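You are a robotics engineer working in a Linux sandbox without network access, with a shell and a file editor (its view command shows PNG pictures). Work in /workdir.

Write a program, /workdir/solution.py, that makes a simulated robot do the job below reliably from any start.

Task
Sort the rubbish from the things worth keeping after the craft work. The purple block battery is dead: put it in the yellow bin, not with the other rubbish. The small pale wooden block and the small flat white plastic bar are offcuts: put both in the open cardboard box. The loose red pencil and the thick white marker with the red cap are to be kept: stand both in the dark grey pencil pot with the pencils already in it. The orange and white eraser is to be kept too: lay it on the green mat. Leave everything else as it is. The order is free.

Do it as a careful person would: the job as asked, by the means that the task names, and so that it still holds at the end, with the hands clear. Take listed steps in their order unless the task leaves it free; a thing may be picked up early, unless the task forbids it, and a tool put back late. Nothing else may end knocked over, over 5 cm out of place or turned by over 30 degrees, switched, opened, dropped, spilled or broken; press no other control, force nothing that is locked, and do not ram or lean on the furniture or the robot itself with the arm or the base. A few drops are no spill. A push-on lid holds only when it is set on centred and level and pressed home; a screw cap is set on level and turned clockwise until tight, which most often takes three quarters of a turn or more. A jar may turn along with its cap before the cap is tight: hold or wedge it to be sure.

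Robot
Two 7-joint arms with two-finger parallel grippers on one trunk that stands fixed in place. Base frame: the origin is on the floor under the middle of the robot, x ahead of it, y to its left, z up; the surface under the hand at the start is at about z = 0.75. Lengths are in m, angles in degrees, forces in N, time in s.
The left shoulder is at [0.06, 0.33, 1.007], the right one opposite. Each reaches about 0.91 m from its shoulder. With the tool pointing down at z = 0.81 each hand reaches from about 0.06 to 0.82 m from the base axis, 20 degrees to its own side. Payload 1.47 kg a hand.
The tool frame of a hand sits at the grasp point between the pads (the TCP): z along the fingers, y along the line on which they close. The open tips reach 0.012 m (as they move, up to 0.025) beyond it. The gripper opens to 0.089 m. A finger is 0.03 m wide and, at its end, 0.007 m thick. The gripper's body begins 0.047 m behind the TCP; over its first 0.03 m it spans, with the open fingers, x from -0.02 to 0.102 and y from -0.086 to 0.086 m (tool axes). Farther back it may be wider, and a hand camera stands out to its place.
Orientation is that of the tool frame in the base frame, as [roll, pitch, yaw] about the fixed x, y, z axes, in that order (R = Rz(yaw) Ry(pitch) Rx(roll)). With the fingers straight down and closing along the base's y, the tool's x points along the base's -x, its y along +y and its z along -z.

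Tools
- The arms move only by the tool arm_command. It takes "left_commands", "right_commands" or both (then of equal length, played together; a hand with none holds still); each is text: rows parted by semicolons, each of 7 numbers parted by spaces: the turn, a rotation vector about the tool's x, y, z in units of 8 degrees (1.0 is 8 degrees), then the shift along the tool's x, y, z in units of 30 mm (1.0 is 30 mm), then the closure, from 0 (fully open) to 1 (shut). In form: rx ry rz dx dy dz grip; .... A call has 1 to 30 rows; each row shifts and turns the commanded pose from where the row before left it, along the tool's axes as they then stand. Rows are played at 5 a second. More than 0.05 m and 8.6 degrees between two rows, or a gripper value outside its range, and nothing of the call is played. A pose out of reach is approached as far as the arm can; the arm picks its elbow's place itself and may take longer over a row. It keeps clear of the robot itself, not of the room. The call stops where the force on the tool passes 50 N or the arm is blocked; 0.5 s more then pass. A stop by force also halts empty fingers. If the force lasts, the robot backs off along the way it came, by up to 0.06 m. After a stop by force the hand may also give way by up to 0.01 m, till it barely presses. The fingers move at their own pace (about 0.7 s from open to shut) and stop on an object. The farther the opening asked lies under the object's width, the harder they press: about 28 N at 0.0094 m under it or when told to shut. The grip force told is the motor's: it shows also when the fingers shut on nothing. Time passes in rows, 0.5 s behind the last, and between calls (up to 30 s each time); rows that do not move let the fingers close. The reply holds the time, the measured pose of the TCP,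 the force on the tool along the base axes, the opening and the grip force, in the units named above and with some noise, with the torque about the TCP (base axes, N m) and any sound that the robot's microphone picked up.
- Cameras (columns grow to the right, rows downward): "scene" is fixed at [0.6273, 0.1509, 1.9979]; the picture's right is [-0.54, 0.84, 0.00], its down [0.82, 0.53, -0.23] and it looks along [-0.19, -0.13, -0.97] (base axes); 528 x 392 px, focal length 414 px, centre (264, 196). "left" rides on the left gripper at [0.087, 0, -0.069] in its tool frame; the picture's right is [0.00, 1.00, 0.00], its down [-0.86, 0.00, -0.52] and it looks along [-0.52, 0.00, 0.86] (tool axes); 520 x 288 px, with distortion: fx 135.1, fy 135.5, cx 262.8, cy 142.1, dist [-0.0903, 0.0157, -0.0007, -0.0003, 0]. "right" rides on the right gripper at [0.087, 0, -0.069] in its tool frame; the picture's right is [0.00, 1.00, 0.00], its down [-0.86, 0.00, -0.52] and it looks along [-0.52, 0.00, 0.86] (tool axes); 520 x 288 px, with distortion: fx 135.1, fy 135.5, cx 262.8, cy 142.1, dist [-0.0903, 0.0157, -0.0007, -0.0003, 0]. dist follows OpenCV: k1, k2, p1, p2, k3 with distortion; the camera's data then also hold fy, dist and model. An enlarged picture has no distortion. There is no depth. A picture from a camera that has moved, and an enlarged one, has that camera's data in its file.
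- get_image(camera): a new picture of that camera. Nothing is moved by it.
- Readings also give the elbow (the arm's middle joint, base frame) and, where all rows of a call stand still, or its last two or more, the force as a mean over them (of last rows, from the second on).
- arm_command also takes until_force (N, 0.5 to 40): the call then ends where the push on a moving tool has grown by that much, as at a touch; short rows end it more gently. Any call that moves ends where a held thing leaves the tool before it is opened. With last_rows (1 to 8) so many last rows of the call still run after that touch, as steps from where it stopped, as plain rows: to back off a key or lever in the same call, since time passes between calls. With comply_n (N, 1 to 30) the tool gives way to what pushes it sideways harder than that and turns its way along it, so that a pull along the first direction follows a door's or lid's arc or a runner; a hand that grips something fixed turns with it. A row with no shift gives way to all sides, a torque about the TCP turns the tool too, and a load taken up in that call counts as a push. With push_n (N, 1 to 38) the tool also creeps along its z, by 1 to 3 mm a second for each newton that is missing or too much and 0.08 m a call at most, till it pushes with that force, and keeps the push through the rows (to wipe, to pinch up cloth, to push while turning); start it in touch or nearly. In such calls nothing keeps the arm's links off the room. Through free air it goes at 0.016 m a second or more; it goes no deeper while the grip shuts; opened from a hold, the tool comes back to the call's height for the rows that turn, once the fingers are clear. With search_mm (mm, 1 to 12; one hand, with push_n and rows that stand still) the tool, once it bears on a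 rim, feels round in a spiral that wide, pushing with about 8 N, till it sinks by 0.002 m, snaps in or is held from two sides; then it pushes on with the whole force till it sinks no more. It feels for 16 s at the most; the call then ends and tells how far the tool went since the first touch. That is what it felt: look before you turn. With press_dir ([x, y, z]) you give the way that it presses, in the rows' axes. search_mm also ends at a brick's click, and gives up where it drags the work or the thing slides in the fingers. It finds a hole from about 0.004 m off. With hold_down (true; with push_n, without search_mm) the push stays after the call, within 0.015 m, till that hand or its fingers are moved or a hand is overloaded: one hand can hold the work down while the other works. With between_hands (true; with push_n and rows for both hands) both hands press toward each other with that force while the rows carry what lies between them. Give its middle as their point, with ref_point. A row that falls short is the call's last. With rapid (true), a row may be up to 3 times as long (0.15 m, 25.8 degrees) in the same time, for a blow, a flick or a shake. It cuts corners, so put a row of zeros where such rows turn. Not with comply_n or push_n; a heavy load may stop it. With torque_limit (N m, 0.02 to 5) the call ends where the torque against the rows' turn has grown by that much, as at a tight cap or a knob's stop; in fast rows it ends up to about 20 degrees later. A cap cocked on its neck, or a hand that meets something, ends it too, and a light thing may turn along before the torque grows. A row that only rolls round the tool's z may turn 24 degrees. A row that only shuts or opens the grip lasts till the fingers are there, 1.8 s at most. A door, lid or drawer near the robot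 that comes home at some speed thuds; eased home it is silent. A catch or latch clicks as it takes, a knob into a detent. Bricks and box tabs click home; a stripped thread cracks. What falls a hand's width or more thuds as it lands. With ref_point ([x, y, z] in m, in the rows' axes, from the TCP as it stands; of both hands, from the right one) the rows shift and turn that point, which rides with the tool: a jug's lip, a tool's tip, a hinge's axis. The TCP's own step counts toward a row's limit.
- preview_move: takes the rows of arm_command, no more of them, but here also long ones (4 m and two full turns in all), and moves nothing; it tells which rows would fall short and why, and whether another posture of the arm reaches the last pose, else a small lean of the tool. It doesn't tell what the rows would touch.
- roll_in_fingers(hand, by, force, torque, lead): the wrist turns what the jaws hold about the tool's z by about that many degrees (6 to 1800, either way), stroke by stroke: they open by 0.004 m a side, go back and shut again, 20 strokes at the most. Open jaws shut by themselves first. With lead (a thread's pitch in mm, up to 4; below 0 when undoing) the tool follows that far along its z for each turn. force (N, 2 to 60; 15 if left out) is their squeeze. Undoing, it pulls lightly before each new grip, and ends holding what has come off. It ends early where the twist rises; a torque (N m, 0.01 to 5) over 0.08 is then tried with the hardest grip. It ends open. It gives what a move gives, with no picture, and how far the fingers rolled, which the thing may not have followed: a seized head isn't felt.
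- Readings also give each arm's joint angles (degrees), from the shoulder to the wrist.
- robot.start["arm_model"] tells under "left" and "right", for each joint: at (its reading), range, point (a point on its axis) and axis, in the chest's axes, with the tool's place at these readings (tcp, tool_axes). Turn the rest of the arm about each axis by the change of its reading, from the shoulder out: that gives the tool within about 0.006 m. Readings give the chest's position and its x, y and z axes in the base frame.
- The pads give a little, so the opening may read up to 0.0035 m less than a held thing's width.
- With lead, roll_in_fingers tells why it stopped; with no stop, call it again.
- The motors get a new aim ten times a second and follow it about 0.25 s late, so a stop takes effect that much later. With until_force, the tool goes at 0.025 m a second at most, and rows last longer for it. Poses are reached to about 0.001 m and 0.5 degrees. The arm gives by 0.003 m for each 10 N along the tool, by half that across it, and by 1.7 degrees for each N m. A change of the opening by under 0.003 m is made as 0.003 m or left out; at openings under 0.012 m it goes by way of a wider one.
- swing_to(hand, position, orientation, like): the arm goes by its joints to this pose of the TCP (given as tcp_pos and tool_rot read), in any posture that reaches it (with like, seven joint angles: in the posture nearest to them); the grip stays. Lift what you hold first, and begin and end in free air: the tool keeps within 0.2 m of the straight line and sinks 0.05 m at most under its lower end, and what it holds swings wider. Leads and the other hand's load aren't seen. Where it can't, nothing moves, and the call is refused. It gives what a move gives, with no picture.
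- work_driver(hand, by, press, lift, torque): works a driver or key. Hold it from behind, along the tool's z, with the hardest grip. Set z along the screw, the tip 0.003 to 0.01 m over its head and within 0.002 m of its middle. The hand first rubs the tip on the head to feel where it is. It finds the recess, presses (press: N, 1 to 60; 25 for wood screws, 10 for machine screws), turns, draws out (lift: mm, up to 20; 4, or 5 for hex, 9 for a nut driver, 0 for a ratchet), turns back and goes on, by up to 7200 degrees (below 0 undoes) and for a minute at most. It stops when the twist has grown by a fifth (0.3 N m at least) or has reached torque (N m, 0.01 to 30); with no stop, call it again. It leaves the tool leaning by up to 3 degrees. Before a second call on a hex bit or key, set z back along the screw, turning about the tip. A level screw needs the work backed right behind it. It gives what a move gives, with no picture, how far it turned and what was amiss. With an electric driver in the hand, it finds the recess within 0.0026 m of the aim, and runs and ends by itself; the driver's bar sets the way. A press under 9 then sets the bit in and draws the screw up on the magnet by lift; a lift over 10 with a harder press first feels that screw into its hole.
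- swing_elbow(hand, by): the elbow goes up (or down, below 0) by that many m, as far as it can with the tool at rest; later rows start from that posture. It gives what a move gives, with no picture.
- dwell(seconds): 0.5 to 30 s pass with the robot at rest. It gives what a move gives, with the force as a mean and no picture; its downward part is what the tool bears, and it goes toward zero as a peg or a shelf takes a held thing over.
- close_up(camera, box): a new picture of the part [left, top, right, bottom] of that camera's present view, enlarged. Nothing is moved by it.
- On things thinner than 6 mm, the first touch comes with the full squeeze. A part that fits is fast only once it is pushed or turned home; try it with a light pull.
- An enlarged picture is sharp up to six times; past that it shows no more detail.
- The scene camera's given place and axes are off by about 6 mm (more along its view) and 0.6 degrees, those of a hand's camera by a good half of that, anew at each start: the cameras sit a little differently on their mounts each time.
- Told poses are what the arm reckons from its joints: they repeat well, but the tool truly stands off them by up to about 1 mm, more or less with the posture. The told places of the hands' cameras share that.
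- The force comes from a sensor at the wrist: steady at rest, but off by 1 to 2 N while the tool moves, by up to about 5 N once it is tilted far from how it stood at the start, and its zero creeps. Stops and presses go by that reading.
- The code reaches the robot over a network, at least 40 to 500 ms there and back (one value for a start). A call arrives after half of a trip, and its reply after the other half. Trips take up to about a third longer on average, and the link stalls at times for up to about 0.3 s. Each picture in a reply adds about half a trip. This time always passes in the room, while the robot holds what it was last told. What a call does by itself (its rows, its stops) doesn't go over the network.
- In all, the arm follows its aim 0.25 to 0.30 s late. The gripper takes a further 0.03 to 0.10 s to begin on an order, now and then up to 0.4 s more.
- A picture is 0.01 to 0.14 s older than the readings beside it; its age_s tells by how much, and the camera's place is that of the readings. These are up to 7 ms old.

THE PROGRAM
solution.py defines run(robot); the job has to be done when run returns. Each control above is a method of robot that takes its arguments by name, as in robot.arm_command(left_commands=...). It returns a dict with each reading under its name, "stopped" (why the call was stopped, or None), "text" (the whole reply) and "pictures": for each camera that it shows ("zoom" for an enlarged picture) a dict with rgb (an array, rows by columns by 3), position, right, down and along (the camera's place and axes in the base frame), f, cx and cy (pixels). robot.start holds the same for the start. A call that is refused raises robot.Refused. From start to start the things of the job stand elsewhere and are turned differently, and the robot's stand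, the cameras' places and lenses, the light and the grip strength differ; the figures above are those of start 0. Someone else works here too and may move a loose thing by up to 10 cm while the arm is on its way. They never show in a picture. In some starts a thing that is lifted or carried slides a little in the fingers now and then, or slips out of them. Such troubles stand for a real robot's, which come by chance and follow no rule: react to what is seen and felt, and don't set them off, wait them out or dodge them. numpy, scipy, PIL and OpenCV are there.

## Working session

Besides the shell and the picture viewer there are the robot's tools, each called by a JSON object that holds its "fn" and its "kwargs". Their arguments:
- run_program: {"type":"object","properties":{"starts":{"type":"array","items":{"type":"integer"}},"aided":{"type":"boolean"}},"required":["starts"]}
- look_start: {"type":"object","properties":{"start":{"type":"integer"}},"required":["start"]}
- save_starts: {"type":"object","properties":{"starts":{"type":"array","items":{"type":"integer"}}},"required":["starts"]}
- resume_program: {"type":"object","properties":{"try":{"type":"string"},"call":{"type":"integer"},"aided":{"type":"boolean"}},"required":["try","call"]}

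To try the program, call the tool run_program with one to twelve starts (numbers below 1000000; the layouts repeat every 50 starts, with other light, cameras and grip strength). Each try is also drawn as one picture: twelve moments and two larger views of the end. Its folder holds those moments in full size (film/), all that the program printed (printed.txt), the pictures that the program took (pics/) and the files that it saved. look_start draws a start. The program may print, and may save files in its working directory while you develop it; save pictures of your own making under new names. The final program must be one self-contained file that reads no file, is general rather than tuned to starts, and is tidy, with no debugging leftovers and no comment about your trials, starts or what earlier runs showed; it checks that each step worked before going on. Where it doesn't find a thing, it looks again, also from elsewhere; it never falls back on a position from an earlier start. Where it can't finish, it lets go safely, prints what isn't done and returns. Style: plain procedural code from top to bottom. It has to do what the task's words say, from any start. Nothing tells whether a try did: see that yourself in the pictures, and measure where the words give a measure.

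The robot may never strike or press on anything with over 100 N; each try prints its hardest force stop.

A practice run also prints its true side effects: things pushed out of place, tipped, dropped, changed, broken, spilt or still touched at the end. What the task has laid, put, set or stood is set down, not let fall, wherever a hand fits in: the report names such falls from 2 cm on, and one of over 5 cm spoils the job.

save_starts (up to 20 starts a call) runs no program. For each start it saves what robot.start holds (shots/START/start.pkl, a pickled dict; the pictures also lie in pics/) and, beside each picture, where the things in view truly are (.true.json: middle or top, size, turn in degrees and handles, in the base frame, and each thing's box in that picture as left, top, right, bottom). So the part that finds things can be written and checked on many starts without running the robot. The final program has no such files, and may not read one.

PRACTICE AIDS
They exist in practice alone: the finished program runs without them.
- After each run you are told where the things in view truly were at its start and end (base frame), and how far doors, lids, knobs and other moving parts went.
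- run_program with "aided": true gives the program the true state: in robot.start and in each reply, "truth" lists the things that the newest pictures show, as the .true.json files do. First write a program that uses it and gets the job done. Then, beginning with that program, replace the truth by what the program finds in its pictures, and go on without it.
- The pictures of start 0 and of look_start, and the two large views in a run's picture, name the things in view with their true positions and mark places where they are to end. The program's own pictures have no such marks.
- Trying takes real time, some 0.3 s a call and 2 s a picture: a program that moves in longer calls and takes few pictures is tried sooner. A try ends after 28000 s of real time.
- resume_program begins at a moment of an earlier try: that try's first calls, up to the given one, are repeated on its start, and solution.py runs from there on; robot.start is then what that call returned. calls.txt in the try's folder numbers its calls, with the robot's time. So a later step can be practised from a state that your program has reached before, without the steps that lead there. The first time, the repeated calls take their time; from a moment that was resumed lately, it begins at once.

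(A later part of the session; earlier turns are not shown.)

```bash
cd /workdir; sed -n 560,1080p solution.py
```

```text
                 for size, terms in LOOKS[name][:None if name in room['origins'] else 1]
                 for rating, place in best_fits(view, size, terms, area)]
    return sorted(found, key=lambda thing: -thing['rating'])


# ---------------------------------------------------------------- looking about

def calibrate(robot):
    """Let all three cameras look at the same table, to find how they are mounted. True if that worked."""
    cameras.update({name: dict(fix=np.zeros(6)) for name in ('scene', *SIDE)})
    views = []
    park(robot)
    for hand, side in SIDE.items():
        for x, y, z, yaw, tilt in ((0.44, 0.08, 1, 10, 0), (0.5, 0.08, 1.05, 90, 15),
                                   (0.5, 0.05, 1, 170, 0), (0.46, 0.1, 1, 230, -15)):
            travel(robot, hand, np.array([x, y * side, z, yaw * side, tilt, 0]))
            views.append(enlarged(robot, hand, (135, 20), (390, 160)))
        park(robot)
    tiles = scene_tiles(robot, WORK_AREA)
    agreed = fit_mounts(tiles, views)
    wood = top_view([mounted(tile, cameras['scene']['fix']) for tile in tiles], (0.1, 0.42, -0.15, 0.15))['brown'].mean(1)
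    room['edge'] = 0.12 + 0.001 * np.argmax(np.convolve(wood, [1] * 20 + [-1] * 20, 'valid'))
    return agreed


def look_at(robot, hand, target, eye, reach):
    """A list with a picture of the target's surroundings, from the hand's camera at the eye point; empty if out of reach."""
    options = []
    for yaw in range(0, 360, 30):
        tilt = 15 - np.degrees(np.arctan2((target - eye) @ heading(yaw), eye[2] - target[2]))
        pose = np.array([0, 0, 0, yaw, tilt, 0])
        pose[:3] = eye - frame(pose) @ [0.087, 0, -0.069]
        swing = abs(nearest_turn(yaw - arms[hand]['pose'][3], 0))
        options.append(dict(pose=pose, worth=-2e-5 * swing - 1e-4 * abs(tilt - 15)))
    for option in easy(hand, options, np.zeros((0, 3)), HIGH):
        park(robot, [other for other in SIDE if other != hand])
        arms[hand]['grip'] = 0
        travel(robot, hand, option['pose'])
        return shoot(robot, hand, target + ring(reach, 0))
    return []


def nearest_hand(place):
    return min(SIDE, key=lambda hand: apart(place, arms[hand]['shoulder']))


def container_at(place):
    """The name of the container that the place lies in, or None."""
    for name, (_, rim, _) in CONTAINERS.items():
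        if name in things:
            centre = things[name]['place']
            if all(abs((place - centre) @ heading(centre[2] + 90 * k)) < rim[k] / 2 for k in (0, 1)):
                return name
    return None


def behind_wall(view, thing):
    """True if a container's wall stands between the camera and the place: what shows there is that wall."""
    height = thing['size'][2]
    at_rim = thing['place'] + (view['eye'] - thing['place']) * (0.125 - height) / (view['eye'][2] - TABLE - height)
    return container_at(at_rim * [1, 1, 0]) != container_at(thing['place'])


def is_decoy(name, thing):
    """True for a look-alike: one that a close look refused, or that lay there while the thing itself lay elsewhere."""
    place = thing['place']
    if any(other == name and apart(place, at) < 0.015 for other, at in room['decoys']):
        return True
    return (name in room['origins'] and apart(place, room['origins'][name]) > 0.03 and not container_at(place)
            and any(old['rating'] > 0.6 * thing['rating'] and apart(old['place'], place) < 0.02
                    for old in locate(top_view(room['first pictures'], around(place, 0.16)), name, around(place, 0.06))))


def spot(view, name, area):
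    """Note the thing where the view shows it best. True if it does show it."""
    found = locate(view, name, area)
    if name in things:
        yaw, period = things[name]['place'][2], 360 if name in PEN_HOLD else 180
        found.sort(key=lambda fit: -fit['rating'] * (1.7 if abs(nearest_turn(fit['place'][2] - yaw, 0, period)) < 25 else 1))
    for thing in found:
        container = container_at(thing['place']) if name in HOME else None
        least = LEAST_RATING[name] * (0.3 if (name, container) == ('battery', 'bin') else 1)
        if thing['rating'] > least and not (name in HOME and (behind_wall(view, thing) or is_decoy(name, thing))):
            if name in HOME:
                beside = placed(outline(thing['size'][0] + 0.02, thing['size'][1] + 0.03, 0), thing['place'])
                green = sample(view['green'], project(view, beside)[None]).mean()
                thing.update(site=container or ('mat' if green > 0.75 else 'table'),
                             base=FLOOR if green > 0.35 or container else TABLE)
            things[name] = thing
            return True
    return False


def read_room(view):
    """Note the unknown things on the table (taken to be as high as wide), and the room on the mat and the bare top."""
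    step, shape = view['step'], view['seen'].shape
    tall, small = np.zeros((2, *shape), np.uint8)
    for name, thing in things.items():
        if name in CONTAINERS:
            points = corners(name)
        elif name == 'pot':
            points = np.vstack([ring(0.036, 0), ring(0.062, 0.15)])
        else:
            points = np.vstack([outline(*thing['size'][:2], z, 1) for z in (0, thing['size'][2])])
        hull = cv2.convexHull(project(view, placed(points, thing['place'])).astype(np.int32))
        cv2.fillConvexPoly(small if name in HOME else tall, hull, 1)
    tall, small = (cv2.dilate(mask, np.ones((round(0.016 / step),) * 2)) > 0 for mask in (tall, small))
    bare, green = (cv2.medianBlur((view[colour] > 0.4).astype(np.uint8), 7) > 0 for colour in ('bare', 'green'))
    points = grid(*view['area'], step, TABLE)
    table = view['seen'] & ~tall & (points[..., 0] > room['edge'] + 0.012)

    def depth(mask):
        return cv2.distanceTransform(np.pad(mask & table, 1).astype(np.uint8), cv2.DIST_L2, 3)[1:-1, 1:-1] * step

    inner = depth(~bare & ~small)
    height = np.minimum(2 * cv2.dilate(inner, np.ones((round(0.04 / step),) * 2)), 0.06)
    room['clutter'] = (points[::6, ::6] + height[::6, ::6, None] * [0, 0, 1])[inner[::6, ::6] > 0.001]
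    room['spots'] = (points[::10, ::10] + green[::10, ::10, None] * [0, 0, FLOOR - TABLE]).reshape(-1, 3)
    room['mat'] = depth(green)[::10, ::10].ravel()
    room['top'] = np.maximum(room['mat'], depth((bare | small) & ~green)[::10, ::10].ravel())


def survey(robot, names):
    """Find the containers and the named things with the scene camera. What it doesn't show is forgotten."""
    park(robot)
    tiles = scene_tiles(robot, WORK_AREA)
    sides = [shoot(robot, 'scene', placed(ring(0.2, 0.1), [0.38, 0.45 * side, 0])) for side in SIDE.values()]
    room['pictures'] = tiles[:-1] + sum(sides, []) + tiles[-1:]
    room.setdefault('first pictures', room['pictures'])
    for name, (shown, area) in STANDING_AREAS.items():
        before = things.get(name)
        seen = spot(top_view(room['pictures'], shown), name, area)
        if seen and before and apart(before['place'], things[name]['place']) < 0.012:
            things[name] = before
    view = top_view(room['pictures'], (0.14, 0.82, -0.62, 0.58))
    for name in names:
        things.pop(name, None)
        if spot(view, name, (0.18, 0.78, -0.6, 0.55)) and things[name]['site'] in CONTAINERS:
            del things[name]
    read_room(view)


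def unmoved(robot, name):
    """True if the scene camera shows a corner of the container's rim just as the last survey did."""
    place, (_, rim, height) = things[name]['place'], CONTAINERS[name]
    pictures, scores = shoot(robot, 'scene', placed(ring(0.2, height), place)), [0]
    for corner in placed(outline(*rim, height, 1), place):
        points = grid(*around(corner, 0.06), 0.0015, corner[2])
        (now, _), (before, seen) = flatten(pictures, points), flatten(room['pictures'], points)
        match = cv2.matchTemplate(before, now[16:-16, 16:-16], cv2.TM_CCOEFF_NORMED)
        if seen.all() and match[15:18, 15:18].max() == match.max():
            scores.append(match.max())
    return max(scores) > 0.9


def look_closely(robot, hand, name, reach):
    """Find the thing anew with the hand's camera, near where it was. True if it is there."""
    thing = things[name]
    height = CONTAINERS[name][2] if name in CONTAINERS else thing['size'][2]
    pictures = shoot(robot, hand, placed(ring(reach, height), thing['place']))
    if not pictures:
        return False
    lowered = dict(pictures[0], eye=pictures[0]['eye'] - [0, 0, thing.get('base', TABLE) - TABLE])
    view = hand_view(lowered, thing['place'], height, reach)
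    return any(spot(view, name, around(thing['place'], near)) for near in ([0.002] if name == 'pot' else []) + [reach / 2])


def hand_view(picture, place, height, reach):
    """The top view of what a hand's picture shows round the place, at that height over the table."""
    gain = (picture['eye'][2] - TABLE) / (picture['eye'][2] - TABLE - height)
    middle = picture['eye'][:2] + (place[:2] - picture['eye'][:2]) * gain
    return top_view([picture], around(middle, (reach + 0.02) * gain), 0.001 if reach * gain > 0.15 else 0.0007)


def hidden_pencils(pens):
    """Pencils don't leave the pot: as many of those seen before as are missing now, the least like those found."""
    now, before = ([pen for pen in some if pen[2] < 0.005] for some in (pens, room['pens']))
    before.sort(key=lambda old: min([1] + [apart(old[0], new[0]) + 2 * apart(old[1], new[1]) for new in now]))
    return before[len(now):]


def inspect_pot(robot):
    """Look into the pot from three sides, for its place and the pens in it."""
    place = things['pot']['place']
    target = np.r_[place[:2], TABLE + POT_HEIGHT + 0.02]
    pictures = sum((look_at(robot, nearest_hand(place), target, target + eye, 0.09)
                    for eye in ring(0.065, 0.21, 3) * [-1, 1, 1]), [])
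    if pictures:
        place = fit_rim([hand_view(picture, place, POT_HEIGHT, 0.07) for picture in pictures], place)
        pens = [(foot - place, top - place, radius) for foot, top, radius in find_pens(pictures, place)]
        things['pot'].update(place=place, pens=pens + hidden_pencils(pens))
        room['pens'] = things['pot']['pens']


def pen_points(load, slide, swing, along, out):
    """Points of the held pen in the tool frame, once it has slid and swung in the fingers."""
    hold = PEN_HOLD[load['name']]
    axis, _, face_up = frame([0, 0, 0, 0, load['tilt'] + swing, 0])
    pivot = load['centre'] + hold * frame([0, 0, 0, 0, load['tilt'], 0])[0]
    return pivot + np.multiply.outer(along + slide - hold, axis) + out * face_up


def pen_shift(robot, hand, load):
    """How far the held pen has slid and swung in the fingers, by the ends of its red parts; None if it hasn't."""
    name, arm, radius = load['name'], arms[hand], load['size'][2] / 2
    bounds = np.vstack([pen_points(load, 0, swing, np.array([-0.09, 0.09]), 0) + [0, swing / 1000, 0]
                        for swing in (-30, 30)])
    for picture in shoot(robot, hand, arm['pose'][:3] + bounds @ arm['axes'].T):
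        _, red, blue = chroma(blur(picture['rgb'], 0.7))
        red = ramp(red - cameras[hand]['wood'][0], 0.1, 0.45) * ramp(blue, -0.45, -0.25)
        edges, signs = np.array(RED_EDGES[name]).T
        along = edges[:, None, None] + signs[:, None, None] * np.outer([1, -1], [0.0005, 0.002, 0.004, 0.006])
        slides = np.arange(-0.02, 0.0201, 0.0005) if len(edges) > 1 else [0]
        ways = np.array([(slide, swing) for slide in slides for swing in np.arange(-30, 30.1, 0.5)])
        points = np.array([pen_points(load, *way, along.ravel(), radius) for way in ways])
        on, left, right = (sample(red, project(picture, arm['pose'][:3] + (points + [0, y, 0]) @ arm['axes'].T))
                           for y in (0, radius + 0.003, -radius - 0.003))
        shares = np.maximum(0, on - np.maximum(left, right)).reshape(len(ways), -1, 2, 4).mean(3)
        ratings = (shares[..., 0] - shares[..., 1]).mean(1)
        small = (np.abs(ways) < [0.006, 4.5]).all(1)
        if ratings.max() > max(0.6, ratings[small].max() + 0.25):
            return ways[ratings.argmax()]
    return None


def seat(robot, hand, load):
    """The load as the held pen sits now. A shift counts only if it shows against two backgrounds."""
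    first, pose = pen_shift(robot, hand, load), arms[hand]['pose']
    if first is None:
        return load
    move(robot, hand, [pose + np.r_[0.05 * heading(pose[3] + 90), 0, 0, 0]])
    second = pen_shift(robot, hand, load)
    move(robot, hand, [pose])
    if second is None or (np.abs(second - first) > [0.004, 4]).any():
        return load
    return dict(load, tilt=load['tilt'] + second[1], centre=pen_points(load, *second, 0, 0))


def confirm(robot, name):
    """Look at the thing from above with a hand's camera. True if it is there; else it was a look-alike."""
    place = things[name]['place']
    target = np.r_[place[:2], TABLE]
    for picture in look_at(robot, nearest_hand(place), target, target + [-0.05, 0, 0.3], 0.12):
        if spot(hand_view(picture, place, 0, 0.12), name, around(place, 0.06)):
            return True
    room['decoys'].append((name, place))
    return False


def search(robot, name):
    """Look for the thing with the hands' cameras: in the containers, then all over the table."""
    places = [things[other]['place'] for other in sorted(CONTAINERS, key=lambda other: other != HOME.get(name))
              if other in things]
    places += [np.array([x, y, 0]) for y in (0, 0.22, -0.22, 0.46, -0.46) for x in (0.34, 0.58)]
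    for place in places:
        target = np.r_[place[:2], TABLE]
        for picture in look_at(robot, nearest_hand(place), target, target + [0, 0, 0.36], 0.2 if name in HOME else 0.4):
            if spot(hand_view(picture, place, 0, 0.2 if name in HOME else 0.4), name, around(place, 0.14)):
                return True
    return False


# ---------------------------------------------------------------- moving the arms

def note(reply, yaws=None):
    for hand, arm in arms.items():
        axes = tool_axes(reply, hand)
        yaw, tilt, roll = Rotation.from_matrix(np.diag([-1, 1, -1]) @ axes).as_euler('ZYX', degrees=True)
        yaw = nearest_turn(-yaw, (yaws or {}).get(hand, arm['pose'][3]))
        arm.update(pose=np.r_[reply[hand + '_tcp_pos'], yaw, tilt, roll], axes=axes,
                   joints=np.array(reply[hand + '_joint angles']), width=reply[hand + '_width'])
    return reply


def set_up_arms(start):
    for hand in SIDE:
        model = {key: np.array(value, float) for key, value in start['arm_model'][hand].items()}
        chest, origin = np.array(start['chest axes']), np.array(start['chest position'])
        model.update(point=model['point'] @ chest + origin, tcp=model['tcp'] @ chest + origin,
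                     axis=model['axis'] @ chest / np.linalg.norm(model['axis'], axis=1)[:, None],
                     tool_axes=Rotation.from_matrix((model['tool_axes'] @ chest).T).as_matrix())
        arms[hand] = dict(model=model, shoulder=model['point'][1], pose=np.zeros(6), grip=0.0)
    note(start)


def forward(hand, joints):
    """The tool's place and axes, and the joints' points and axes, at these joint angles."""
    model = arms[hand]['model']
    spin, shift, points, axes = np.eye(3), np.zeros(3), [], []
    for point, axis, angle in zip(model['point'], model['axis'], np.radians(joints - model['at'])):
        points.append(spin @ point + shift)
        axes.append(spin @ axis)
        spin = spin @ turn(axis * angle)
        shift = points[-1] - spin @ point
    return spin @ model['tcp'] + shift, spin @ model['tool_axes'], np.array(points), np.array(axes)


def inverse(hand, joints, pose):
    """The joint angles near the given ones that reach the pose, and the joints' points; else None."""
    wanted = frame(pose)
    for _ in range(12):
        tcp, tool, points, axes = forward(hand, joints)
        miss = np.r_[pose[:3] - tcp, 0.3 * tool @ turn_between(tool, wanted)]
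        if np.abs(miss).max() < 5e-4:
            return joints, points
        jacobian = np.vstack([np.cross(axes, tcp - points).T, 0.3 * axes.T])
        joints = joints + np.degrees(jacobian.T @ np.linalg.solve(jacobian @ jacobian.T + 2e-4 * np.eye(6), miss))
    return None


def steps(start, path, step=0.04):
    poses = []
    for end in path:
        yaw, tilt, roll = np.abs(end[3:] - start[3:])
        count = int(max(np.linalg.norm(end[:3] - start[:3]) / step, np.hypot(yaw + roll, tilt) / 7.5)) + 1
        poses.extend(np.linspace(start, end, count + 1)[1:])
        start = end
    return poses


def arc(hand, start, end, height, bulge=0.0, stride=0.2):
    """A path that rises to the height, swings round the shoulder and comes down on the end pose."""
    centre = arms[hand]['shoulder']
    ends = [[apart(p, centre), np.arctan2(p[1] - centre[1], p[0] - centre[0]), max(p[2], height), *p[3:]]
            for p in (start, end)]
    polar = np.linspace(*ends, 2 + int(abs(ends[1][1] - ends[0][1]) / stride))
    polar[:, 0] += bulge * np.sin(np.linspace(0, np.pi, len(polar)))
    return [np.r_[centre[0] + r * np.cos(a), centre[1] + r * np.sin(a), rest] for r, a, *rest in polar] + [end]


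def move(robot, hand, path, step=0.04, **options):
    """Follow the path; returns why the arm stopped on the way, or None."""
    arm = arms[hand]
    poses = steps(arm['pose'], path, step)
    poses += poses[-1:] * 2
    for first in range(0, len(poses), 30):
        part = poses[first:first + 30]
        at, axes, rows = arm['pose'][:3], arm['axes'], []
        for pose in steps(arm['pose'], part[:1], step)[:-1] + part:
            rows.append([*np.degrees(turn_between(axes, frame(pose))) / 8, *(pose[:3] - at) @ axes / 0.03, arm['grip']])
            at, axes = pose[:3], frame(pose)
        for k in range(0, len(rows), 30):
            text = ';'.join(' '.join('%.5f' % value for value in row) for row in rows[k:k + 30])
            reply = robot.arm_command(**{hand + '_commands': text}, **options)
            note(reply, {hand: (arm['pose'][3] + part[-1][3]) / 2})
            if reply['stopped']:
                return reply['stopped']
    if np.linalg.norm(arm['pose'][:3] - poses[-1][:3]) > 0.006 or np.abs(arm['pose'][3:] - poses[-1][3:]).max() > 3:
        return 'fell short'
    return None


def feel(robot, hand, pose, force=4.0):
    """Go gently to the pose; returns why the arm stopped on the way, or None."""
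    return move(robot, hand, [pose], step=0.005, until_force=force)


def set_grip(robot, hand, width):
    arms[hand]['grip'] = float(np.clip(1 - width / FULL_WIDTH, 0, 1))
    note(robot.arm_command(**{hand + '_commands': '0 0 0 0 0 0 %.4f' % arms[hand]['grip']}))
    return arms[hand]['width']


# ---------------------------------------------------------------- room for the hand

def tip_length(width):
    return np.sqrt(0.055 ** 2 - (min(width, FULL_WIDTH) / 2 - 0.0085) ** 2) - 0.0294


def hand_boxes(width):
    """The hand as boxes in the tool frame, mirrored in y: low corner, high corner."""
    half, tip = width / 2, tip_length(width)
    return np.array([[-0.015, half, tip - 0.042, 0.015, half + 0.007, tip],
                     [-0.008, half, tip - 0.045, 0.008, half + 0.015, tip - 0.008],
                     [-0.016, -1, -0.05, 0.016, half + 0.02, tip - 0.042],
                     [-0.008, -1, -0.05, 0.008, half + 0.034, tip - 0.054],
                     [-0.008, -1, -0.075, 0.008, 0.055 + 0.35 * width, tip - 0.061],
                     [-0.025, -1, -0.08, 0.025, 0.052, -0.047],
                     [-0.038, -1, -0.29, 0.038, 0.052, -0.08],
                     [-0.055, -1, -0.122, 0, 0.018, -0.08],
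                     [0.075, -1, -0.103, 0.111, 0.02, -0.067],
                     [0, -1, -0.13, 0.095, 0.02, -0.09]])


def gap(points, pose, boxes):
    """The least distance from the boxes to the points, below zero where one lies inside."""
    local = (points - pose[:3]) @ frame(pose)
    local[:, 1] = np.abs(local[:, 1])
    local = local[(local[:, 1] < 0.11) & (np.abs(local[:, 0] - 0.03) < 0.11)]
    if not len(local):
        return 0.025
    out = np.maximum(boxes[:, None, :3] - local, local - boxes[:, None, 3:])
    distance = np.linalg.norm(np.maximum(out, 0), axis=2) + np.minimum(out.max(2), 0)
    return min(0.025, distance.min())


def outline(length, width, height, step=0.006):
    corners = np.array([[-1, -1], [1, -1], [1, 1], [-1, 1], [-1, -1]]) * [length / 2, width / 2]
    edge = np.vstack([np.linspace(a, b, 2 + int(np.linalg.norm(b - a) / step))[1:] for a, b in zip(corners, corners[1:])])
    return np.column_stack([edge, np.full(len(edge), height)])


def pot_pens():
    """Points along the pens that stand in the pot, and their radii."""
    place = things['pot']['place'] * [1, 1, 0]
    lines = [np.column_stack([place + np.linspace(foot, top, 40), np.full(40, radius)])
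             for foot, top, radius in things['pot'].get('pens', [])]
    return np.vstack(lines + [np.zeros((0, 4))])


def obstacles(but, wary=False):
    """Points on all that stands on the table, each with the points beneath it: the hand comes from above.

    If wary, the pot counts as full of pencils on all sides, seen or not.
    """
    tops = [room['clutter'] - (room['clutter'][:, 2:] - TABLE) * [0, 0, room['daring']]]
    for name, thing in things.items():
        if name == 'pot':
            shape = np.vstack([ring(radius, POT_HEIGHT) for radius in (POT_INSIDE, 0.036)]
                              + [ring(radius, 0.165, 24) for radius in (0.02, 0.04, 0.06) if wary])
            pens = pot_pens()
            tops += [pens[:, :3] + pens[:, 3:] * side for side in ([1, 0, 1], [-1, 0, 1], [0, 1, 1], [0, -1, 1])]
        elif name == 'box':
            shape = np.vstack([outline(0.162, 0.203, 0.14), outline(0.172, 0.213, 0.14), outline(0.208, 0.247, 0.13, 0.012)])
        elif name == 'bin':
            shape = np.vstack([outline(0.14, 0.2, 0.125), outline(0.15, 0.235, 0.125)])
        elif name != but:
            shape = outline(*thing['size']) + [0, 0, thing['base'] - TABLE]
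        else:
            continue
        tops.append(placed(shape, thing['place']))
    tops = np.vstack(tops)
    points = np.vstack([tops - [0, 0, depth] for depth in np.arange(0, 0.16, 0.01)])
    points = points[points[:, 2] > TABLE + 0.002]
    cells = np.round(points / 0.003).astype(int) @ [1, 1000, 1000000]
    return points[np.unique(cells, return_index=True)[1]]


def rehearse(hand, joints, start, path, points=np.zeros((0, 3))):
    """The joint angles at the end of the path, or None if the arm can't follow it with ease."""
    limits = arms[hand]['model']['range']
    tall = points[points[:, 2] > TABLE + 0.04][::5]
    for pose in steps(start, path, 0.05):
        found = inverse(hand, joints, pose)
        if found is None:
            return None
        joints, links = found
        wrist, flange = links[5], pose[:3] - 0.247 * frame(pose)[:, 2]
        camera = pose[:3] + frame(pose) @ [0.094, 0, -0.085]
        body = np.vstack([np.linspace(links[3], wrist, 6), flange])
        bases = [apart(np.array([pose[:3], camera, wrist, flange]), arm['shoulder']).min() for arm in arms.values()]
        if ((joints < limits[:, 0] + 10).any() or (joints > limits[:, 1] - 10).any()
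                or min(bases) < 0.17 or np.linalg.norm(wrist - links[1]) > 0.638
                or links[3, 2] < 1.05 or body[:, 2].min() < TABLE + 0.09):
            return None
        if body[:, 2].min() < TABLE + 0.23 and len(tall) and np.linalg.norm(tall[:, None] - body, axis=2).min() < 0.06:
            return None
    return joints


def posture(hand, pose):
    """Joint angles with the elbow up that reach the pose, or None."""
    out = pose[:3] - 0.247 * frame(pose)[:, 2] - arms[hand]['shoulder']
    bearing, side = np.degrees(np.arctan2(out[1], out[0])), SIDE[hand]
    wrist = np.clip(side * (pose[3] - bearing) - 180, -150, 150)
    joints = np.array([-side * bearing, 10, 0, 110, 0, 60, wrist])
    start = np.r_[forward(hand, joints)[0], bearing + side * (wrist + 180), 0, 0]
    return rehearse(hand, joints, start, [pose])


def unwound(hand, pose):
    """The pose with each yaw, a full turn apart, that the wrist may have for it."""
    yaws = (pose[3] % 360 + np.array([-720, -360, 0, 360])) * SIDE[hand]
    return [np.r_[pose[:3], yaw * SIDE[hand], pose[4:]] for yaw in yaws if -90 < yaw < 340]


def strain(hand, pose):
    """A small cost for a wrist that is far from the middle of its turn, or a long reach."""
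    out = pose[:2] - arms[hand]['shoulder'][:2]
    twist = SIDE[hand] * (pose[3] - np.degrees(np.arctan2(out[1], out[0]))) - 180
    return 0.004 * (twist / 150) ** 4 + 0.05 * max(0, np.linalg.norm(out) - 0.55)


def travel(robot, hand, pose):
    """Bring the empty hand to the pose, over all that stands on the table and with the elbow up."""
    arm = arms[hand]
    if apart(arm['pose'], pose) < 0.012 and np.abs(arm['pose'][3:] - pose[3:]).max() < 12:
        return move(robot, hand, [pose])
    path = arc(hand, arm['pose'], pose, HIGH, stride=1.2)
    if arm['pose'][2] < HIGH - 0.02:
        move(robot, hand, path[:1])
    for stop in path[1:-1]:
        joints = posture(hand, stop)
        angles = Rotation.from_matrix(frame(stop)).as_euler('xyz', degrees=True).tolist()
        if joints is None and stop is not path[-2]:
            continue
        try:
            like = (arm['joints'] if joints is None else joints).tolist()
            note(robot.swing_to(hand=hand, position=stop[:3].tolist(), orientation=angles, like=like), {hand: stop[3]})
        except robot.Refused:
            move(robot, hand, arc(hand, arm['pose'], stop, HIGH))
    return move(robot, hand, [pose])


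def park(robot, hands=tuple(SIDE)):
    """Take the arms off the table and out of the scene camera's way."""
    for hand in hands:
        pose = np.array([0.08, 0.74 * SIDE[hand], 1.05, 267 * SIDE[hand], 0, 0])
        if apart(arms[hand]['pose'], pose) > 0.02:
            travel(robot, hand, pose)


# ---------------------------------------------------------------- choosing grips and places

def easy(hand, options, points, height, origin=None):
    """Yield the options (a pose, its worth and more) that the arm gets to with ease, the best first."""
    options = [dict(option, pose=pose, worth=option['worth'] - strain(hand, pose), hand=hand)
               for option in options for pose in unwound(hand, option['pose'])
               if apart(pose[:3] - 0.247 * frame(pose)[:, 2], arms[hand]['shoulder']) < 0.71]
    failed, yaw = np.zeros((0, 6)), origin and origin['pose'][3]
    options.sort(key=lambda option: (1e-5 * abs(option['pose'][3] - yaw) if origin else 0) - option['worth'])
```

```bash
cd /workdir; sed -n 1080,1400p solution.py
```

```text
    options.sort(key=lambda option: (1e-5 * abs(option['pose'][3] - yaw) if origin else 0) - option['worth'])
    for option in options:
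        pose = option['pose']
        if len(failed) < 80 and not (np.abs(failed - pose) < [0.02, 0.02, 0.02, 5, 5, 5]).all(1).any():
            if origin:
                joints = rehearse(hand, origin['joints'], origin['pose'], arc(hand, origin['pose'], pose, height), points)
            else:
                above = raised(pose, max(0, height - pose[2]))
                joints = posture(hand, above)
                joints = None if joints is None else rehearse(hand, joints, above, [pose], points)
            if joints is None:
                failed = np.vstack([failed, pose])
            else:
                yield dict(option, joints=joints)


def grip_pose(thing, quarter, tilt, roll, along):
    """The pose that takes the thing with the lowest corner of the finger tips just clear of its rest."""
    length, width, height = thing['size']
    across = length if quarter % 2 else width
    pose = np.array([0, 0, 0, thing['place'][2] + 90 * quarter, tilt, roll])
    corner = frame(pose) @ [-0.015 * np.sign(tilt), 0, tip_length(across)]
    level = thing['base'] + max(0.001 + (across / 2 + 0.012) * abs(np.sin(np.radians(roll))), height - 0.019)
    pose[:3] = np.r_[thing['place'][:2], level] + along * heading(pose[3]) - corner
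    return pose, across


def tried_before(pose):
    """A cost for each time that the fingers have come down like this without taking the thing."""
    return 0.012 * sum(apart(pose, miss) < 0.015 and np.abs(nearest_turn(pose - miss, 0)[3:]).max() < 12
                       for miss in room['misses'])


def grips(hand, name, thing, points, to_stand):
    """Yield the ways to take the thing, the best first.

    A pen that is to stand is taken aslant by its top end, an offcut by one half, to lie in one end of the box.
    """
    length, _, height = thing['size']
    if to_stand:
        ways = [((0, tilt, 0, PEN_HOLD[name]), 0.01 * k) for k, tilt in enumerate(PEN_TILTS)]
    else:
        shifts = (0, length / 4, -length / 4) + ((0.05, -0.05) if name in PEN_HOLD else ())
        edges = (0, 0.012, -0.012) if room['daring'] else (0,)
        liked = -length / 4 if HOME[name] == 'box' else 0
        ways = [((quarter, tilt, roll, shift - 0.008 * np.sign(tilt)),
                 4e-4 * abs(tilt) + 7e-4 * abs(roll) + 0.3 * abs(shift - liked))
                for quarter in range(4) for tilt in (0, 15, -15, 30, -30) for roll in (0, 7, -7, 14, -14, 21, -21)
                for shift in (shifts if quarter % 2 == 0 and length > 0.04 else edges)]
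    near = points[apart(points, thing['place']) < 0.35]
    options = []
    for way, cost in ways:
        pose, across = grip_pose(thing, *way)
        cost += tried_before(pose)
        askew = (across + 0.012) * abs(np.sin(np.radians(way[2])))
        if across < 0.065 and askew + 0.002 < height * (0.5 if name in PEN_HOLD else 0.7):
            for play in (0.012,) if way[2] else (0.022, 0.012):
                clear = gap(near, pose, hand_boxes(across + play))
                if clear > (0.006 if to_stand else 0.001):
                    worth = min(clear, 0.012) + play / 6 - cost - (0.02 if across > 0.03 else 0)
                    options.append(dict(pose=pose, worth=worth, across=across, opening=across + play, way=way))
    return easy(hand, options, points, HIGH)


def load_of(name, thing, pose):
    """How the thing sits in a hand that took it in this pose."""
    length, width, height = thing['size']
    across = abs(np.sin(np.radians(thing['place'][2] - pose[3]))) > 0.7
    centre = (np.r_[thing['place'][:2], thing['base'] + height / 2] - pose[:3]) @ frame(pose) * [1, 0, 1]
    return dict(name=name, size=thing['size'], centre=centre, tilt=pose[4], twist=thing['place'][2] - pose[3],
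                width=length if across else width, length=width if across else length)


def pose_to_lay(load, x, y, base, yaw):
    pose = np.array([x, y, base + load['size'][2] / 2, yaw, load['tilt'], 0])
    pose[:3] -= frame(pose) @ load['centre']
    pose[2] = max(pose[2], base + tip_length(load['width']))
    return pose


def laying_gap(load, pose, points):
    """The room round the hand and round what it holds, as it lays it down in this pose."""
    middle = np.r_[pose[:3] + frame(pose) @ load['centre'], pose[3], 0, 0]
    half = np.array([load['length'], load['width'], load['size'][2]]) / 2
    return min(gap(points, pose, hand_boxes(load['width'] + 0.008)), gap(points, middle, np.r_[-half, half][None]))


def container_options(load, container, points, drop):
    """For each yaw, the roomiest pose that brings the load to that much over the container's floor."""
    place = things[container]['place']
    near = points[apart(points, place) < 0.17]
    taken = [thing['place'] for thing in things.values() if thing.get('site') == container]
    spots = placed(grid(-0.04, 0.041, -0.07, 0.071, 0.01, 0).reshape(-1, 3), place)
    options = []
    for yaw in place[2] + np.arange(0, 360, 15):
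        in_line = np.abs((spots - np.r_[place[:2], 0]) @ heading(yaw + 90)) < 0.021
        poses = [pose_to_lay(load, x, y, FLOOR + drop, yaw) for x, y, _ in spots[in_line]]
        clear = [laying_gap(load, pose, near) - 0.02 * apart(pose, place) for pose in poses]
        if max(clear) > 0.005:
            pose = poses[np.argmax(clear)]
            spare = min([0.06] + [apart(pose, other) for other in taken])
            options.append(dict(pose=pose, worth=max(clear) + 0.2 * spare - 2 * drop, drop=drop))
    return options


def free_spots(area, load, radius):
    """Spots of the area ('mat' or 'top') with nothing within the radius, and the room that each has."""
    spots, free = room['spots'], room[area]
    for name in HOME:
        if name in things and name != load['name']:
            free = np.minimum(free, apart(spots, things[name]['place']) - things[name]['size'][0] / 2)
    chosen = (free > radius) & within(spots, WORK_AREA)
    return spots[chosen], free[chosen]


def mat_options(load, points):
    spots, free = free_spots('mat', load, 0.04)
    options = []
    for spot, spare in zip(spots, free):
        for yaw in range(0, 360, 45):
            pose = pose_to_lay(load, spot[0], spot[1], FLOOR, yaw)
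            options.append(dict(pose=pose, worth=0.3 * min(spare, 0.06) - 0.05 * spot[0]))
    options.sort(key=lambda option: -option['worth'])
    return [option for option in options[:800] if laying_gap(load, option['pose'], points) > 0.015]


def channels(radius):
    """Spots in the pot, each the best near it, where an upright pen passes the others, with the room left."""
    centre = things['pot']['place'] * [1, 1, 0]
    spots = grid(*around(centre, 0.03), 0.001, 0).reshape(-1, 3)
    spots = spots[apart(spots, centre) < POT_INSIDE - radius - 0.0005]
    pens = pot_pens()
    clear = POT_INSIDE - apart(spots, centre)
    if len(pens):
        clear = np.minimum(clear, (apart(spots[:, None], pens) - pens[:, 3]).min(1))
    for spot in room['jams']:
        clear = clear - 0.004 * (apart(spots, centre + spot) < 0.005)
    found = []
    for k in np.argsort(-clear):
        if len(found) < 6 and all(apart(spots[k], spot) > 0.012 for spot, _ in found):
            found.append((spots[k], clear[k] - radius))
    return found


def pose_to_stand(load, spot, yaw):
    pose = np.array([spot[0], spot[1], FLOOR + load['size'][0] / 2, yaw, load['tilt'] - 90, 0])
    pose[:3] -= frame(pose) @ load['centre']
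    return pose


def pot_options(load, points):
    near = points[apart(points, things['pot']['place']) < 0.3]
    options = []
    for spot, spare in channels(load['size'][2] / 2):
        for yaw in range(0, 360, 6):
            choices = []
            for drop in (0, 0.007, 0.014):
                pose = raised(pose_to_stand(load, spot, yaw), drop)
                clear = gap(near, pose, hand_boxes(load['width'] + 0.006))
                worth = min(clear, 0.005) + 0.1 * clear + 2 * min(spare, 0.002) - 0.15 * drop
                choices.append(dict(pose=pose, drop=drop, worth=worth, clear=clear))
            options.append(max(choices, key=lambda option: option['worth']))
    return [option for option in options if option['clear'] > -0.006]


def goal_of(option, load, site):
    """The option as a goal: it tells where the load's middle is to end, however it then sits in the hand."""
    return option and dict(option, site=site, middle=option['pose'][:3] + frame(option['pose']) @ load['centre'])


def best_home(hand, load, points, origin):
    home = HOME[load['name']]
    if home in CONTAINERS:
        tiers = (container_options(load, home, points, drop) for drop in np.arange(0, 0.045, 0.008))
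    else:
        tiers = [pot_options(load, points) if home == 'pot' else mat_options(load, points)]
    reached = (option for options in tiers for option in easy(hand, options, points, HOVER[home], origin))
    return goal_of(next(reached, None), load, home)


def takers(name):
    """The hands that reach the thing's home."""
    return [hand for hand in SIDE
            if HOME[name] == 'mat' or apart(things[HOME[name]]['place'], arms[hand]['shoulder']) < 0.75]


def direct_job(name, thing, points):
    """The best grip with which one hand takes the thing all the way home, or None."""
    jobs = []
    for hand in takers(name):
        tried = set()
        for grip in grips(hand, name, thing, points, name in PEN_HOLD):
            kind = grip['way'][1], grip['way'][3], grip['across']
            if kind not in tried:
                tried.add(kind)
                home = best_home(hand, load_of(name, thing, grip['pose']), points, grip)
                if home:
                    jobs.append(dict(grip, worth=grip['worth'] + home['worth'], goal=home))
                if len(tried) > 4 or (home and not (home['site'] in CONTAINERS and home['drop'])):
                    break
    return max(jobs, key=lambda job: job['worth'], default=None)


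def best_stage(hand, load, points, origin):
    """A free place where this hand can lay its load for a grip that takes it home."""
    name = load['name']
    taker = min(takers(name) or [hand],
                key=lambda other: apart(things.get(HOME[name], things['pot'])['place'], arms[other]['shoulder']))
    spots, free = free_spots('top', load, load['size'][0] / 2 + 0.008)
    cost = sum(np.abs(apart(spots, arms[other]['shoulder']) - 0.42) for other in (hand, taker)) - 2 * np.minimum(free, 0.11)
    tried = []
    for spot in spots[np.argsort(cost)]:
        if len(tried) >= 12 or any(apart(spot, other) < 0.04 for other in tried):
            continue
        tried.append(spot)
        options = []
        for yaw in range(0, 360, 15 if name in PEN_HOLD else 45):
            thing = dict(place=np.r_[spot[:2], yaw + load['twist']], size=load['size'], base=spot[2])
            pose = pose_to_lay(load, *spot, yaw)
            if laying_gap(load, pose, points) > 0.012:
                for other in takers(name):
                    grip = next(grips(other, name, thing, points, name in PEN_HOLD), None)
                    options += [dict(pose=pose, worth=grip['worth'])] if grip else []
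        for stage in easy(hand, options, points, HOVER['table'], origin):
            return goal_of(stage, load, 'table')
    return None


def best_rest(hand, load, points):
    """A flat thing to lay the load across, and the pose that then has the fingers low beside it, round the load's end."""
    options = []
    for rest in (things[name] for name in ('block', 'eraser') if things.get(name, {}).get('site') in ('table', 'mat')):
        for yaw in rest['place'][2] + np.array([90, 270]):
            lying = dict(size=load['size'], place=np.r_[rest['place'][:2], yaw], base=rest['base'] + rest['size'][2])
            laid = pose_to_lay(load, *rest['place'][:2], lying['base'], yaw)
            pose = raised(grip_pose(lying, 0, 0, 0, -0.019 - rest['size'][1] / 2)[0], -0.007)
            if (gap(points, pose, hand_boxes(load['width'] + 0.008)) > 0.002
                    and laying_gap(load, laid, points[points[:, 2] > lying['base'] + 0.001]) > 0.01):
                options.append(dict(pose=pose, lying=lying, worth=-0.02 * apart(pose, arms[hand]['pose'])))
    return next(easy(hand, options, points, HOVER['table'], arms[hand]), None)


def choose_job(name):
    """A grip and a goal: the thing's home if one hand can take it there, else a place to take it from anew."""
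    thing, points = things[name], obstacles(name)
    job = direct_job(name, thing, points)
    if job:
        return job
    choices = [next(grips(hand, name, thing, points, False), None) for hand in SIDE]
    for grip in sorted(filter(None, choices), key=lambda grip: -grip['worth']):
        stage = best_stage(grip['hand'], load_of(name, thing, grip['pose']), points, grip)
        if stage:
            return dict(grip, goal=stage)
    return None


def presses(thing, near):
    """The poses with room that have the shut finger tips on the thing's top: on its middle, or on a pen's end."""
    length, _, height = thing['size']
    options = []
    for along in (0, 0.05, -0.05) if length > 0.1 else (0,):
        top = placed([along, 0, thing['base'] + height - TABLE], thing['place'])
        for yaw, tilt, roll in product(range(0, 360, 15), range(-45, 46, 15), range(-30, 31, 15)):
            pose = np.r_[top, yaw, tilt, roll]
            pose[:3] -= frame(pose) @ [-0.015 * np.sign(tilt), 0.005 * np.sign(roll), tip_length(0)]
            clear = gap(near, pose, hand_boxes(0))
            if clear > 0.004:
                cost = 1e-4 * (abs(tilt) + abs(roll)) + tried_before(pose)
                options.append(dict(pose=pose, worth=min(clear, 0.012) - cost))
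    return options


def choose_drag(name):
    """A press on the thing, and a shift that draws it to where a hand can take it; or None."""
    thing, points = things[name], obstacles(name)
    place, half = thing['place'], np.array(thing['size']) / 2
    near, body = points[apart(points, place) < 0.35], np.r_[-half, half][None]
    lying, options = np.r_[place[:2], thing['base'] + half[2], place[2], 0, 0], presses(thing, near)
    least = min(gap(near, lying, body), 0.002) - 0.002
    for reach, yaw in product((0.05, 0.1), range(0, 360, 20)):
        shift = np.r_[reach * heading(yaw), 0, 0, 0]
        moved, way = dict(thing, place=place + shift[:3]), np.linspace(0.2 * shift, shift, 5)
        if (moved['place'][0] >= min(place[0], room['edge'] + 0.04)
                and all(gap(near, pose, body) > least for pose in lying + way)
                and any(next(grips(hand, name, moved, points, False), dict(worth=0))['worth'] > 0.006 for hand in SIDE)):
            free = [press for press in options
                    if all(gap(near, pose, hand_boxes(0)) > 0.004 for pose in press['pose'] + way)]
            for press in (press for hand in SIDE for press in easy(hand, free, points, HIGH)):
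                if rehearse(press['hand'], press['joints'], press['pose'], [press['pose'] + shift], points) is not None:
                    return dict(press, shift=shift)
    return None


# ---------------------------------------------------------------- taking and setting down

def back_off(robot, hand):
    pose = arms[hand]['pose']
    move(robot, hand, [raised(pose, 0.03)], step=0.01)
    move(robot, hand, [raised(pose, max(0.04, 0.98 - pose[2]))])


def approach(robot, name):
    """Bring an open hand over the thing, as a hand's camera shows it. Returns the job and the grip's pose, or None."""
    confirmed = False
    for _ in range(5):
        job = choose_job(name)
        if job is None:
            confirm(robot, name)
            return None
        hand, planned = job['hand'], things[name]['place']
        park(robot, [other for other in SIDE if other != hand])
        arms[hand]['grip'] = 1 - job['opening'] / FULL_WIDTH
        travel(robot, hand, raised(job['pose'], 0.07))
        if not look_closely(robot, hand, name, things[name]['size'][0] / 2 + 0.045) and not confirmed:
            confirmed = confirm(robot, name)
            if confirmed:
                continue
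            return None
        thing = things[name]
        thing['place'][2] = nearest_turn(thing['place'][2], planned[2], 360 if name in PEN_HOLD else 180)
        pose, across = grip_pose(thing, *job['way'])
```

```bash
cd /workdir; sed -n 1400,1700p solution.py
```

```text
        pose, across = grip_pose(thing, *job['way'])
        pose[3] = nearest_turn(pose[3], job['pose'][3])
        if apart(pose, job['pose']) < 0.006 and abs(pose[3] - job['pose'][3]) < 10 and across == job['across']:
            return job, pose
    return None


def straddle(robot, job, pose, height):
    """Lower the open fingers to the thing's rest, on both sides of it. True if nothing was in their way."""
    hand = job['hand']
    if move(robot, hand, [raised(pose, 0.06)]) or move(robot, hand, [raised(pose, 0.012)], step=0.01, until_force=5):
        return False
    for opening in [job['opening']] + [job['across'] + 0.004] * (height < 0.006):
        if opening < job['opening']:
            set_grip(robot, hand, opening)
        touched = feel(robot, hand, raised(pose, -0.006 if height < 0.02 else 0))
        if arms[hand]['pose'][2] > pose[2] + 0.005:
            return False
        if touched:
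            move(robot, hand, [raised(arms[hand]['pose'], tip_length(job['across']) - tip_length(opening) + 0.0008)])
    return True


def take(robot, name, job, pose):
    """Close the hand on the thing. Returns the load, or None with the hand empty and clear."""
    hand, thing = job['hand'], things[name]
    if straddle(robot, job, pose, thing['size'][2]):
        width = set_grip(robot, hand, 0)
        for size in [thing['size']] + [size for size, _ in LOOKS[name] if size[0] == thing['size'][0]]:
            load = load_of(name, dict(thing, size=size), arms[hand]['pose'])
            if abs(width - load['width']) < 0.004:
                room['origins'].setdefault(name, thing['place'])
                return dict(load, gripped=width)
        set_grip(robot, hand, job['opening'])
    room['misses'].append(pose)
    back_off(robot, hand)
    return None


def drag_out(robot, name):
    """Press lightly on a thing that no grip reaches, and draw it into the open. True if the fingers got on to it."""
    drag = choose_drag(name)
    if drag is None:
        return False
    hand, pose = drag['hand'], drag['pose']
    park(robot, [other for other in SIDE if other != hand])
    arms[hand]['grip'] = 1 - 0.001 / FULL_WIDTH
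    travel(robot, hand, raised(pose, 0.06))
    touched = move(robot, hand, [raised(pose, 0.012)], step=0.01, until_force=4) or feel(robot, hand, raised(pose, -0.008))
    on_it = touched and abs(arms[hand]['pose'][2] - pose[2]) < 0.006
    if on_it:
        room['origins'].setdefault(name, things[name]['place'])
        pressed = raised(arms[hand]['pose'], -0.002)
        move(robot, hand, [pressed])
        feel(robot, hand, pressed + drag['shift'], force=15)
    room['misses'].append(pose)
    back_off(robot, hand)
    return on_it


def holding(hand, load):
    return arms[hand]['width'] > min(load['gripped'] - 0.004, 0.6 * load['gripped'])


def low_route(hand, load, end, bulge, points):
    """A path to the end pose that keeps the hand and its load just over what lies beneath them."""
    start = arms[hand]['pose']
    path = np.array([start] + steps(start, arc(hand, raised(start, end[2] - start[2]), end, 0, bulge)[1:], 0.025))
    body = np.vstack([outline(load['length'], load['width'], z * load['size'][2], 1) for z in (-0.5, 0.5)])
    body = load['centre'] + body @ frame([0, 0, 0, 0, load['tilt'], 0])
    boxes = np.vstack([hand_boxes(load['width']), np.r_[body.min(0), body.max(0)]])
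    for pose in path:
        near = points[apart(points, pose) < 0.25]
        pose[2] = FLOOR + 0.03 - (body @ frame(pose)[2]).min()
        while gap(near, pose, boxes) < 0.02:
            pose[2] += 0.015
    path[0, 2], path[-1, 2] = max(path[0, 2], start[2]), max(path[-1, 2], end[2])
    way = np.r_[0, np.cumsum(apart(path[1:], path[:-1]))]
    path[:, 2] = (path[:, 2] - np.maximum(0, 1.3 * np.abs(way - way[:, None]) - 0.02)).max(1)
    path = np.array(steps(start, [*path, end], 0.004))
    moves = np.diff(path, axis=0, prepend=[start])
    rows = np.cumsum(np.maximum(np.linalg.norm(moves[:, :3], axis=1) / 0.04, np.linalg.norm(moves[:, 3:], axis=1) / 6))
    return [*path[np.unique(np.searchsorted(rows, np.arange(1, rows[-1])))], end]


def carry(robot, hand, load, end):
    """Bring the load to the pose, low and off the table's edge and the containers if the arm can. True if it got there."""
    arm, points = arms[hand], obstacles(load['name'], wary=True)

    def risk(bulge):
        under = np.array(steps(arm['pose'], arc(hand, arm['pose'], end, 0, bulge), 0.01))
        under = under[np.r_[True, apart(under[1:], under[:-1]) > 0.002]]
        over_others = sum(np.maximum(0, 1 - apart(under, things[name]['place']) / radius).sum()
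                          for name, radius in (('pot', 0.13), ('bin', 0.16), ('box', 0.17))
                          if name != HOME[load['name']] and name in things)
        return 20 * abs(bulge) + (~within(under, (room['edge'] + 0.06, 0.74, -1, 1))).sum() + 4 * over_others

    path = [end]
    if apart(arm['pose'], end) > 0.02 or np.abs(arm['pose'][3:] - end[3:]).max() > 15:
        routes = (low_route(hand, load, end, bulge, points) for bulge in sorted(np.arange(-0.16, 0.17, 0.04), key=risk)[:5])
        path = next((route for route in routes if rehearse(hand, arm['joints'], arm['pose'], route, points) is not None),
                    arc(hand, arm['pose'], end, HOVER['pot' if end[4] < load['tilt'] - 45 else 'table']))
    lifted = steps(arm['pose'], [raised(arm['pose'], 0.02)], 0.011) if path[0][2] > arm['pose'][2] + 0.02 else []
    return move(robot, hand, lifted + path, step=0.045) is None and holding(hand, load)


def take_deeper(robot, hand, load):
    """The very tips of the fingers hold a thin thing poorly: rest it on another and grip it anew. Returns the load."""
    rest = best_rest(hand, load, obstacles(load['name']))
    if rest is None:
        return load
    arm, lying, pose = arms[hand], rest['lying'], rest['pose']
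    laid = pose_to_lay(load, *lying['place'][:2], lying['base'], pose[3])
    if not (carry(robot, hand, load, raised(laid, 0.03)) and feel(robot, hand, raised(laid, -0.005), force=3)
            and holding(hand, load) and abs(arm['pose'][2] - laid[2]) < 0.004):
        return load
    pose = raised(pose, arm['pose'][2] - laid[2])
    set_grip(robot, hand, load['width'] + 0.008)
    move(robot, hand, [raised(arm['pose'], 0.002), raised(pose, 0.009), pose], step=0.005, until_force=3)
    set_grip(robot, hand, 0)
    return dict(load, **load_of(load['name'], lying, arm['pose']))


def let_go(robot, hand, load):
    set_grip(robot, hand, max(arms[hand]['width'], load['gripped']) + 0.009)
    back_off(robot, hand)


def aim(load, goal):
    """The hand's pose that puts the load at the goal."""
    pose = np.r_[goal['middle'], goal['pose'][3], load['tilt'] - 90 * (goal['site'] == 'pot'), 0]
    pose[:3] -= frame(pose) @ load['centre']
    return pose


def check_site(robot, hand, goal):
    """Look at the goal's container from over it. Returns the goal as the container stands now, and if it was seen."""
    site = goal['site']
    before = things[site]
    if not look_closely(robot, hand, site, 0.12 if site == 'pot' else 0.2):
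        return goal, False
    was, now = before['place'], things[site]['place']
    now[2] = was[2] if site == 'pot' else nearest_turn(now[2], was[2], 180)
    if apart(now, was) < 0.012 and abs(now[2] - was[2]) < 5:
        now = was
    things[site] = dict(before, place=now)
    middle = placed((goal['middle'] - [*was[:2], TABLE]) @ turn([0, 0, np.radians(was[2])]), now)
    return dict(goal, middle=middle, pose=goal['pose'] + [0, 0, 0, now[2] - was[2], 0, 0]), True


def lower(robot, hand, load, goal, sure):
    """Lower the load till it touches, all by feel unless the way is sure. Returns how far short of the goal that was."""
    pose, stopped = aim(load, goal), None
    above = raised(pose, arms[hand]['pose'][2] - pose[2])
    if goal['site'] == 'pot':
        inward = np.r_[things['pot']['place'][:2] - goal['middle'][:2], 0, 0, 0, 0] * 0.2
        depth = POT_HEIGHT - 0.003 - goal['drop']
        move(robot, hand, [above + inward])
        way_in = [raised(pose + inward, depth - 0.006), raised(pose, depth - 0.016), raised(pose, 0.012)]
        stopped = move(robot, hand, way_in, step=0.01, until_force=4)
    elif above[2] > pose[2] + 0.05:
        stopped = move(robot, hand, [above, raised(pose, 0.04)], **({} if sure else {'until_force': 4}))
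    if not stopped and holding(hand, load):
        feel(robot, hand, raised(pose, 0 if goal['site'] == 'pot' and goal['drop'] else -0.01 - goal.get('drop', 0)))
    return arms[hand]['pose'][2] - pose[2]


def deliver(robot, job, taken):
    """Set the load down at the job's goal. True if it was; else it has slipped out or is put back."""
    hand, name, goal, load = job['hand'], taken['name'], job['goal'], taken
    site, middle = goal['site'], np.r_[things[name]['place'][:2], FLOOR + load['size'][2] / 2]
    origin = dict(pose=arms[hand]['pose'], middle=middle, site='table')
    if site in CONTAINERS and load['size'][2] < 0.006 and load['width'] < 0.02 and not room['daring']:
        load = take_deeper(robot, hand, load)
        goal = best_home(hand, load, obstacles(name), arms[hand])
    for attempt in range(5):
        if goal is None or not holding(hand, load):
            break
        pose = aim(load, goal)
        sure = site not in things or (site in CONTAINERS and attempt == 0 and unmoved(robot, site))
        if carry(robot, hand, load, raised(pose, 0.04 if sure else HOVER[site] - pose[2])):
            if not sure:
                goal, sure = check_site(robot, hand, goal)
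            if site == 'pot':
                load = seat(robot, hand, taken)
            change = aim(load, goal) - pose
            if np.linalg.norm(change[:3]) < 0.02 and abs(change[3]) < 6 and abs(change[4]) < 3:
                if lower(robot, hand, load, goal, sure) < 0.012 + 0.005 * attempt:
                    let_go(robot, hand, load)
                    things[name] = dict(size=load['size'], base=FLOOR, site=site,
                                        place=np.r_[goal['middle'][:2], pose[3] + load['twist']])
                    return True
                if site == 'pot':
                    room['jams'].append((goal['middle'] - things['pot']['place']) * [1, 1, 0])
                move(robot, hand, [raised(arms[hand]['pose'], max(0.03, HOVER[site] - arms[hand]['pose'][2]))], step=0.02)
        if holding(hand, load):
            goal = (best_stage if site == 'table' else best_home)(hand, load, obstacles(name), arms[hand])
    if holding(hand, load):
        carry(robot, hand, load, raised(aim(load, origin), 0.04))
        lower(robot, hand, load, origin, False)
    let_go(robot, hand, load)
    if site == 'pot':
        things['pot'].pop('pens', None)
    return False


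# ---------------------------------------------------------------- the job

def arrived(robot, hand, name):
    """Look whether the thing that was just let go is at its home."""
    if name in PEN_HOLD:
        del things[name]
        before = things['pot'].get('pens', [])
        inspect_pot(robot)
        return len(things['pot'].get('pens', [])) > len(before)
    return look_closely(robot, hand, name, 0.09) and things[name]['site'] == HOME[name]


def bring_home(robot, name, loose):
    """Find the thing and take it home, trying again after a slip or a miss. True once it is there."""
    home, set_down, stages, room['decoys'] = HOME[name], False, 0, []
    for _ in range(8):
        survey(robot, loose)
        for needed in ('pot', home):
            if needed != 'mat' and needed not in things and not search(robot, needed):
                return False
        if 'pens' not in things['pot']:
            inspect_pot(robot)
        if set_down and things.get(name, dict(site=home))['site'] == home:
            return True
        if name not in things and not search(robot, name):
            return False
        refused = len(room['decoys'])
        ready = approach(robot, name)
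        if not ready and len(room['decoys']) == refused:
            set_down = set_down or things[name]['site'] == home
            if set_down or not (room['daring'] and drag_out(robot, name)):
                return set_down
        load = ready and take(robot, name, *ready)
        if load:
            laid = deliver(robot, ready[0], load)
            set_down = laid and things[name]['site'] == home
            stages += laid and not set_down
            if stages > 2 or (set_down and arrived(robot, ready[0]['hand'], name)):
                return set_down
    return set_down


def strays(robot, names):
    """Those of the things that the cameras show lying away from their homes."""
    survey(robot, list(HOME))
    return [name for name in names if name in things and things[name]['site'] != HOME[name]
            and confirm(robot, name) and things[name]['site'] != HOME[name]]


def empty_hands(robot):
    """Lower what a hand still holds till it rests, and let go of it."""
    for hand, arm in arms.items():
        if arm['grip'] == 1:
            feel(robot, hand, raised(arm['pose'], TABLE - arm['pose'][2]))
            let_go(robot, hand, dict(gripped=arm['width']))


def safely(robot, step, *arguments):
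    """What the step returns; None, with the hands empty, if it breaks off."""
    try:
        return step(robot, *arguments)
    except Exception as error:
        print('Broke off %s: %s' % (step.__name__, error))
        empty_hands(robot)
        return None


def run(robot):
    cv2.setNumThreads(1)
    things.clear()
    room.clear()
    room.update(jams=[], misses=[], decoys=[], origins={}, pens=[], edge=0)
    set_up_arms(robot.start)
    loose = list(HOME)
    if not safely(robot, calibrate):
        safely(robot, calibrate)
    for daring in (0, 0.4, 0.7):
        room['daring'] = daring
        for name in loose[:]:
            if safely(robot, bring_home, name, loose):
                loose.remove(name)
        loose += safely(robot, strays, [name for name in HOME if name not in loose]) or []
        if not loose:
            break
    safely(robot, park)
    for name in loose:
        print('Not done: the %s is not %s the %s.' % (name, 'on' if HOME[name] == 'mat' else 'in', HOME[name]))
```

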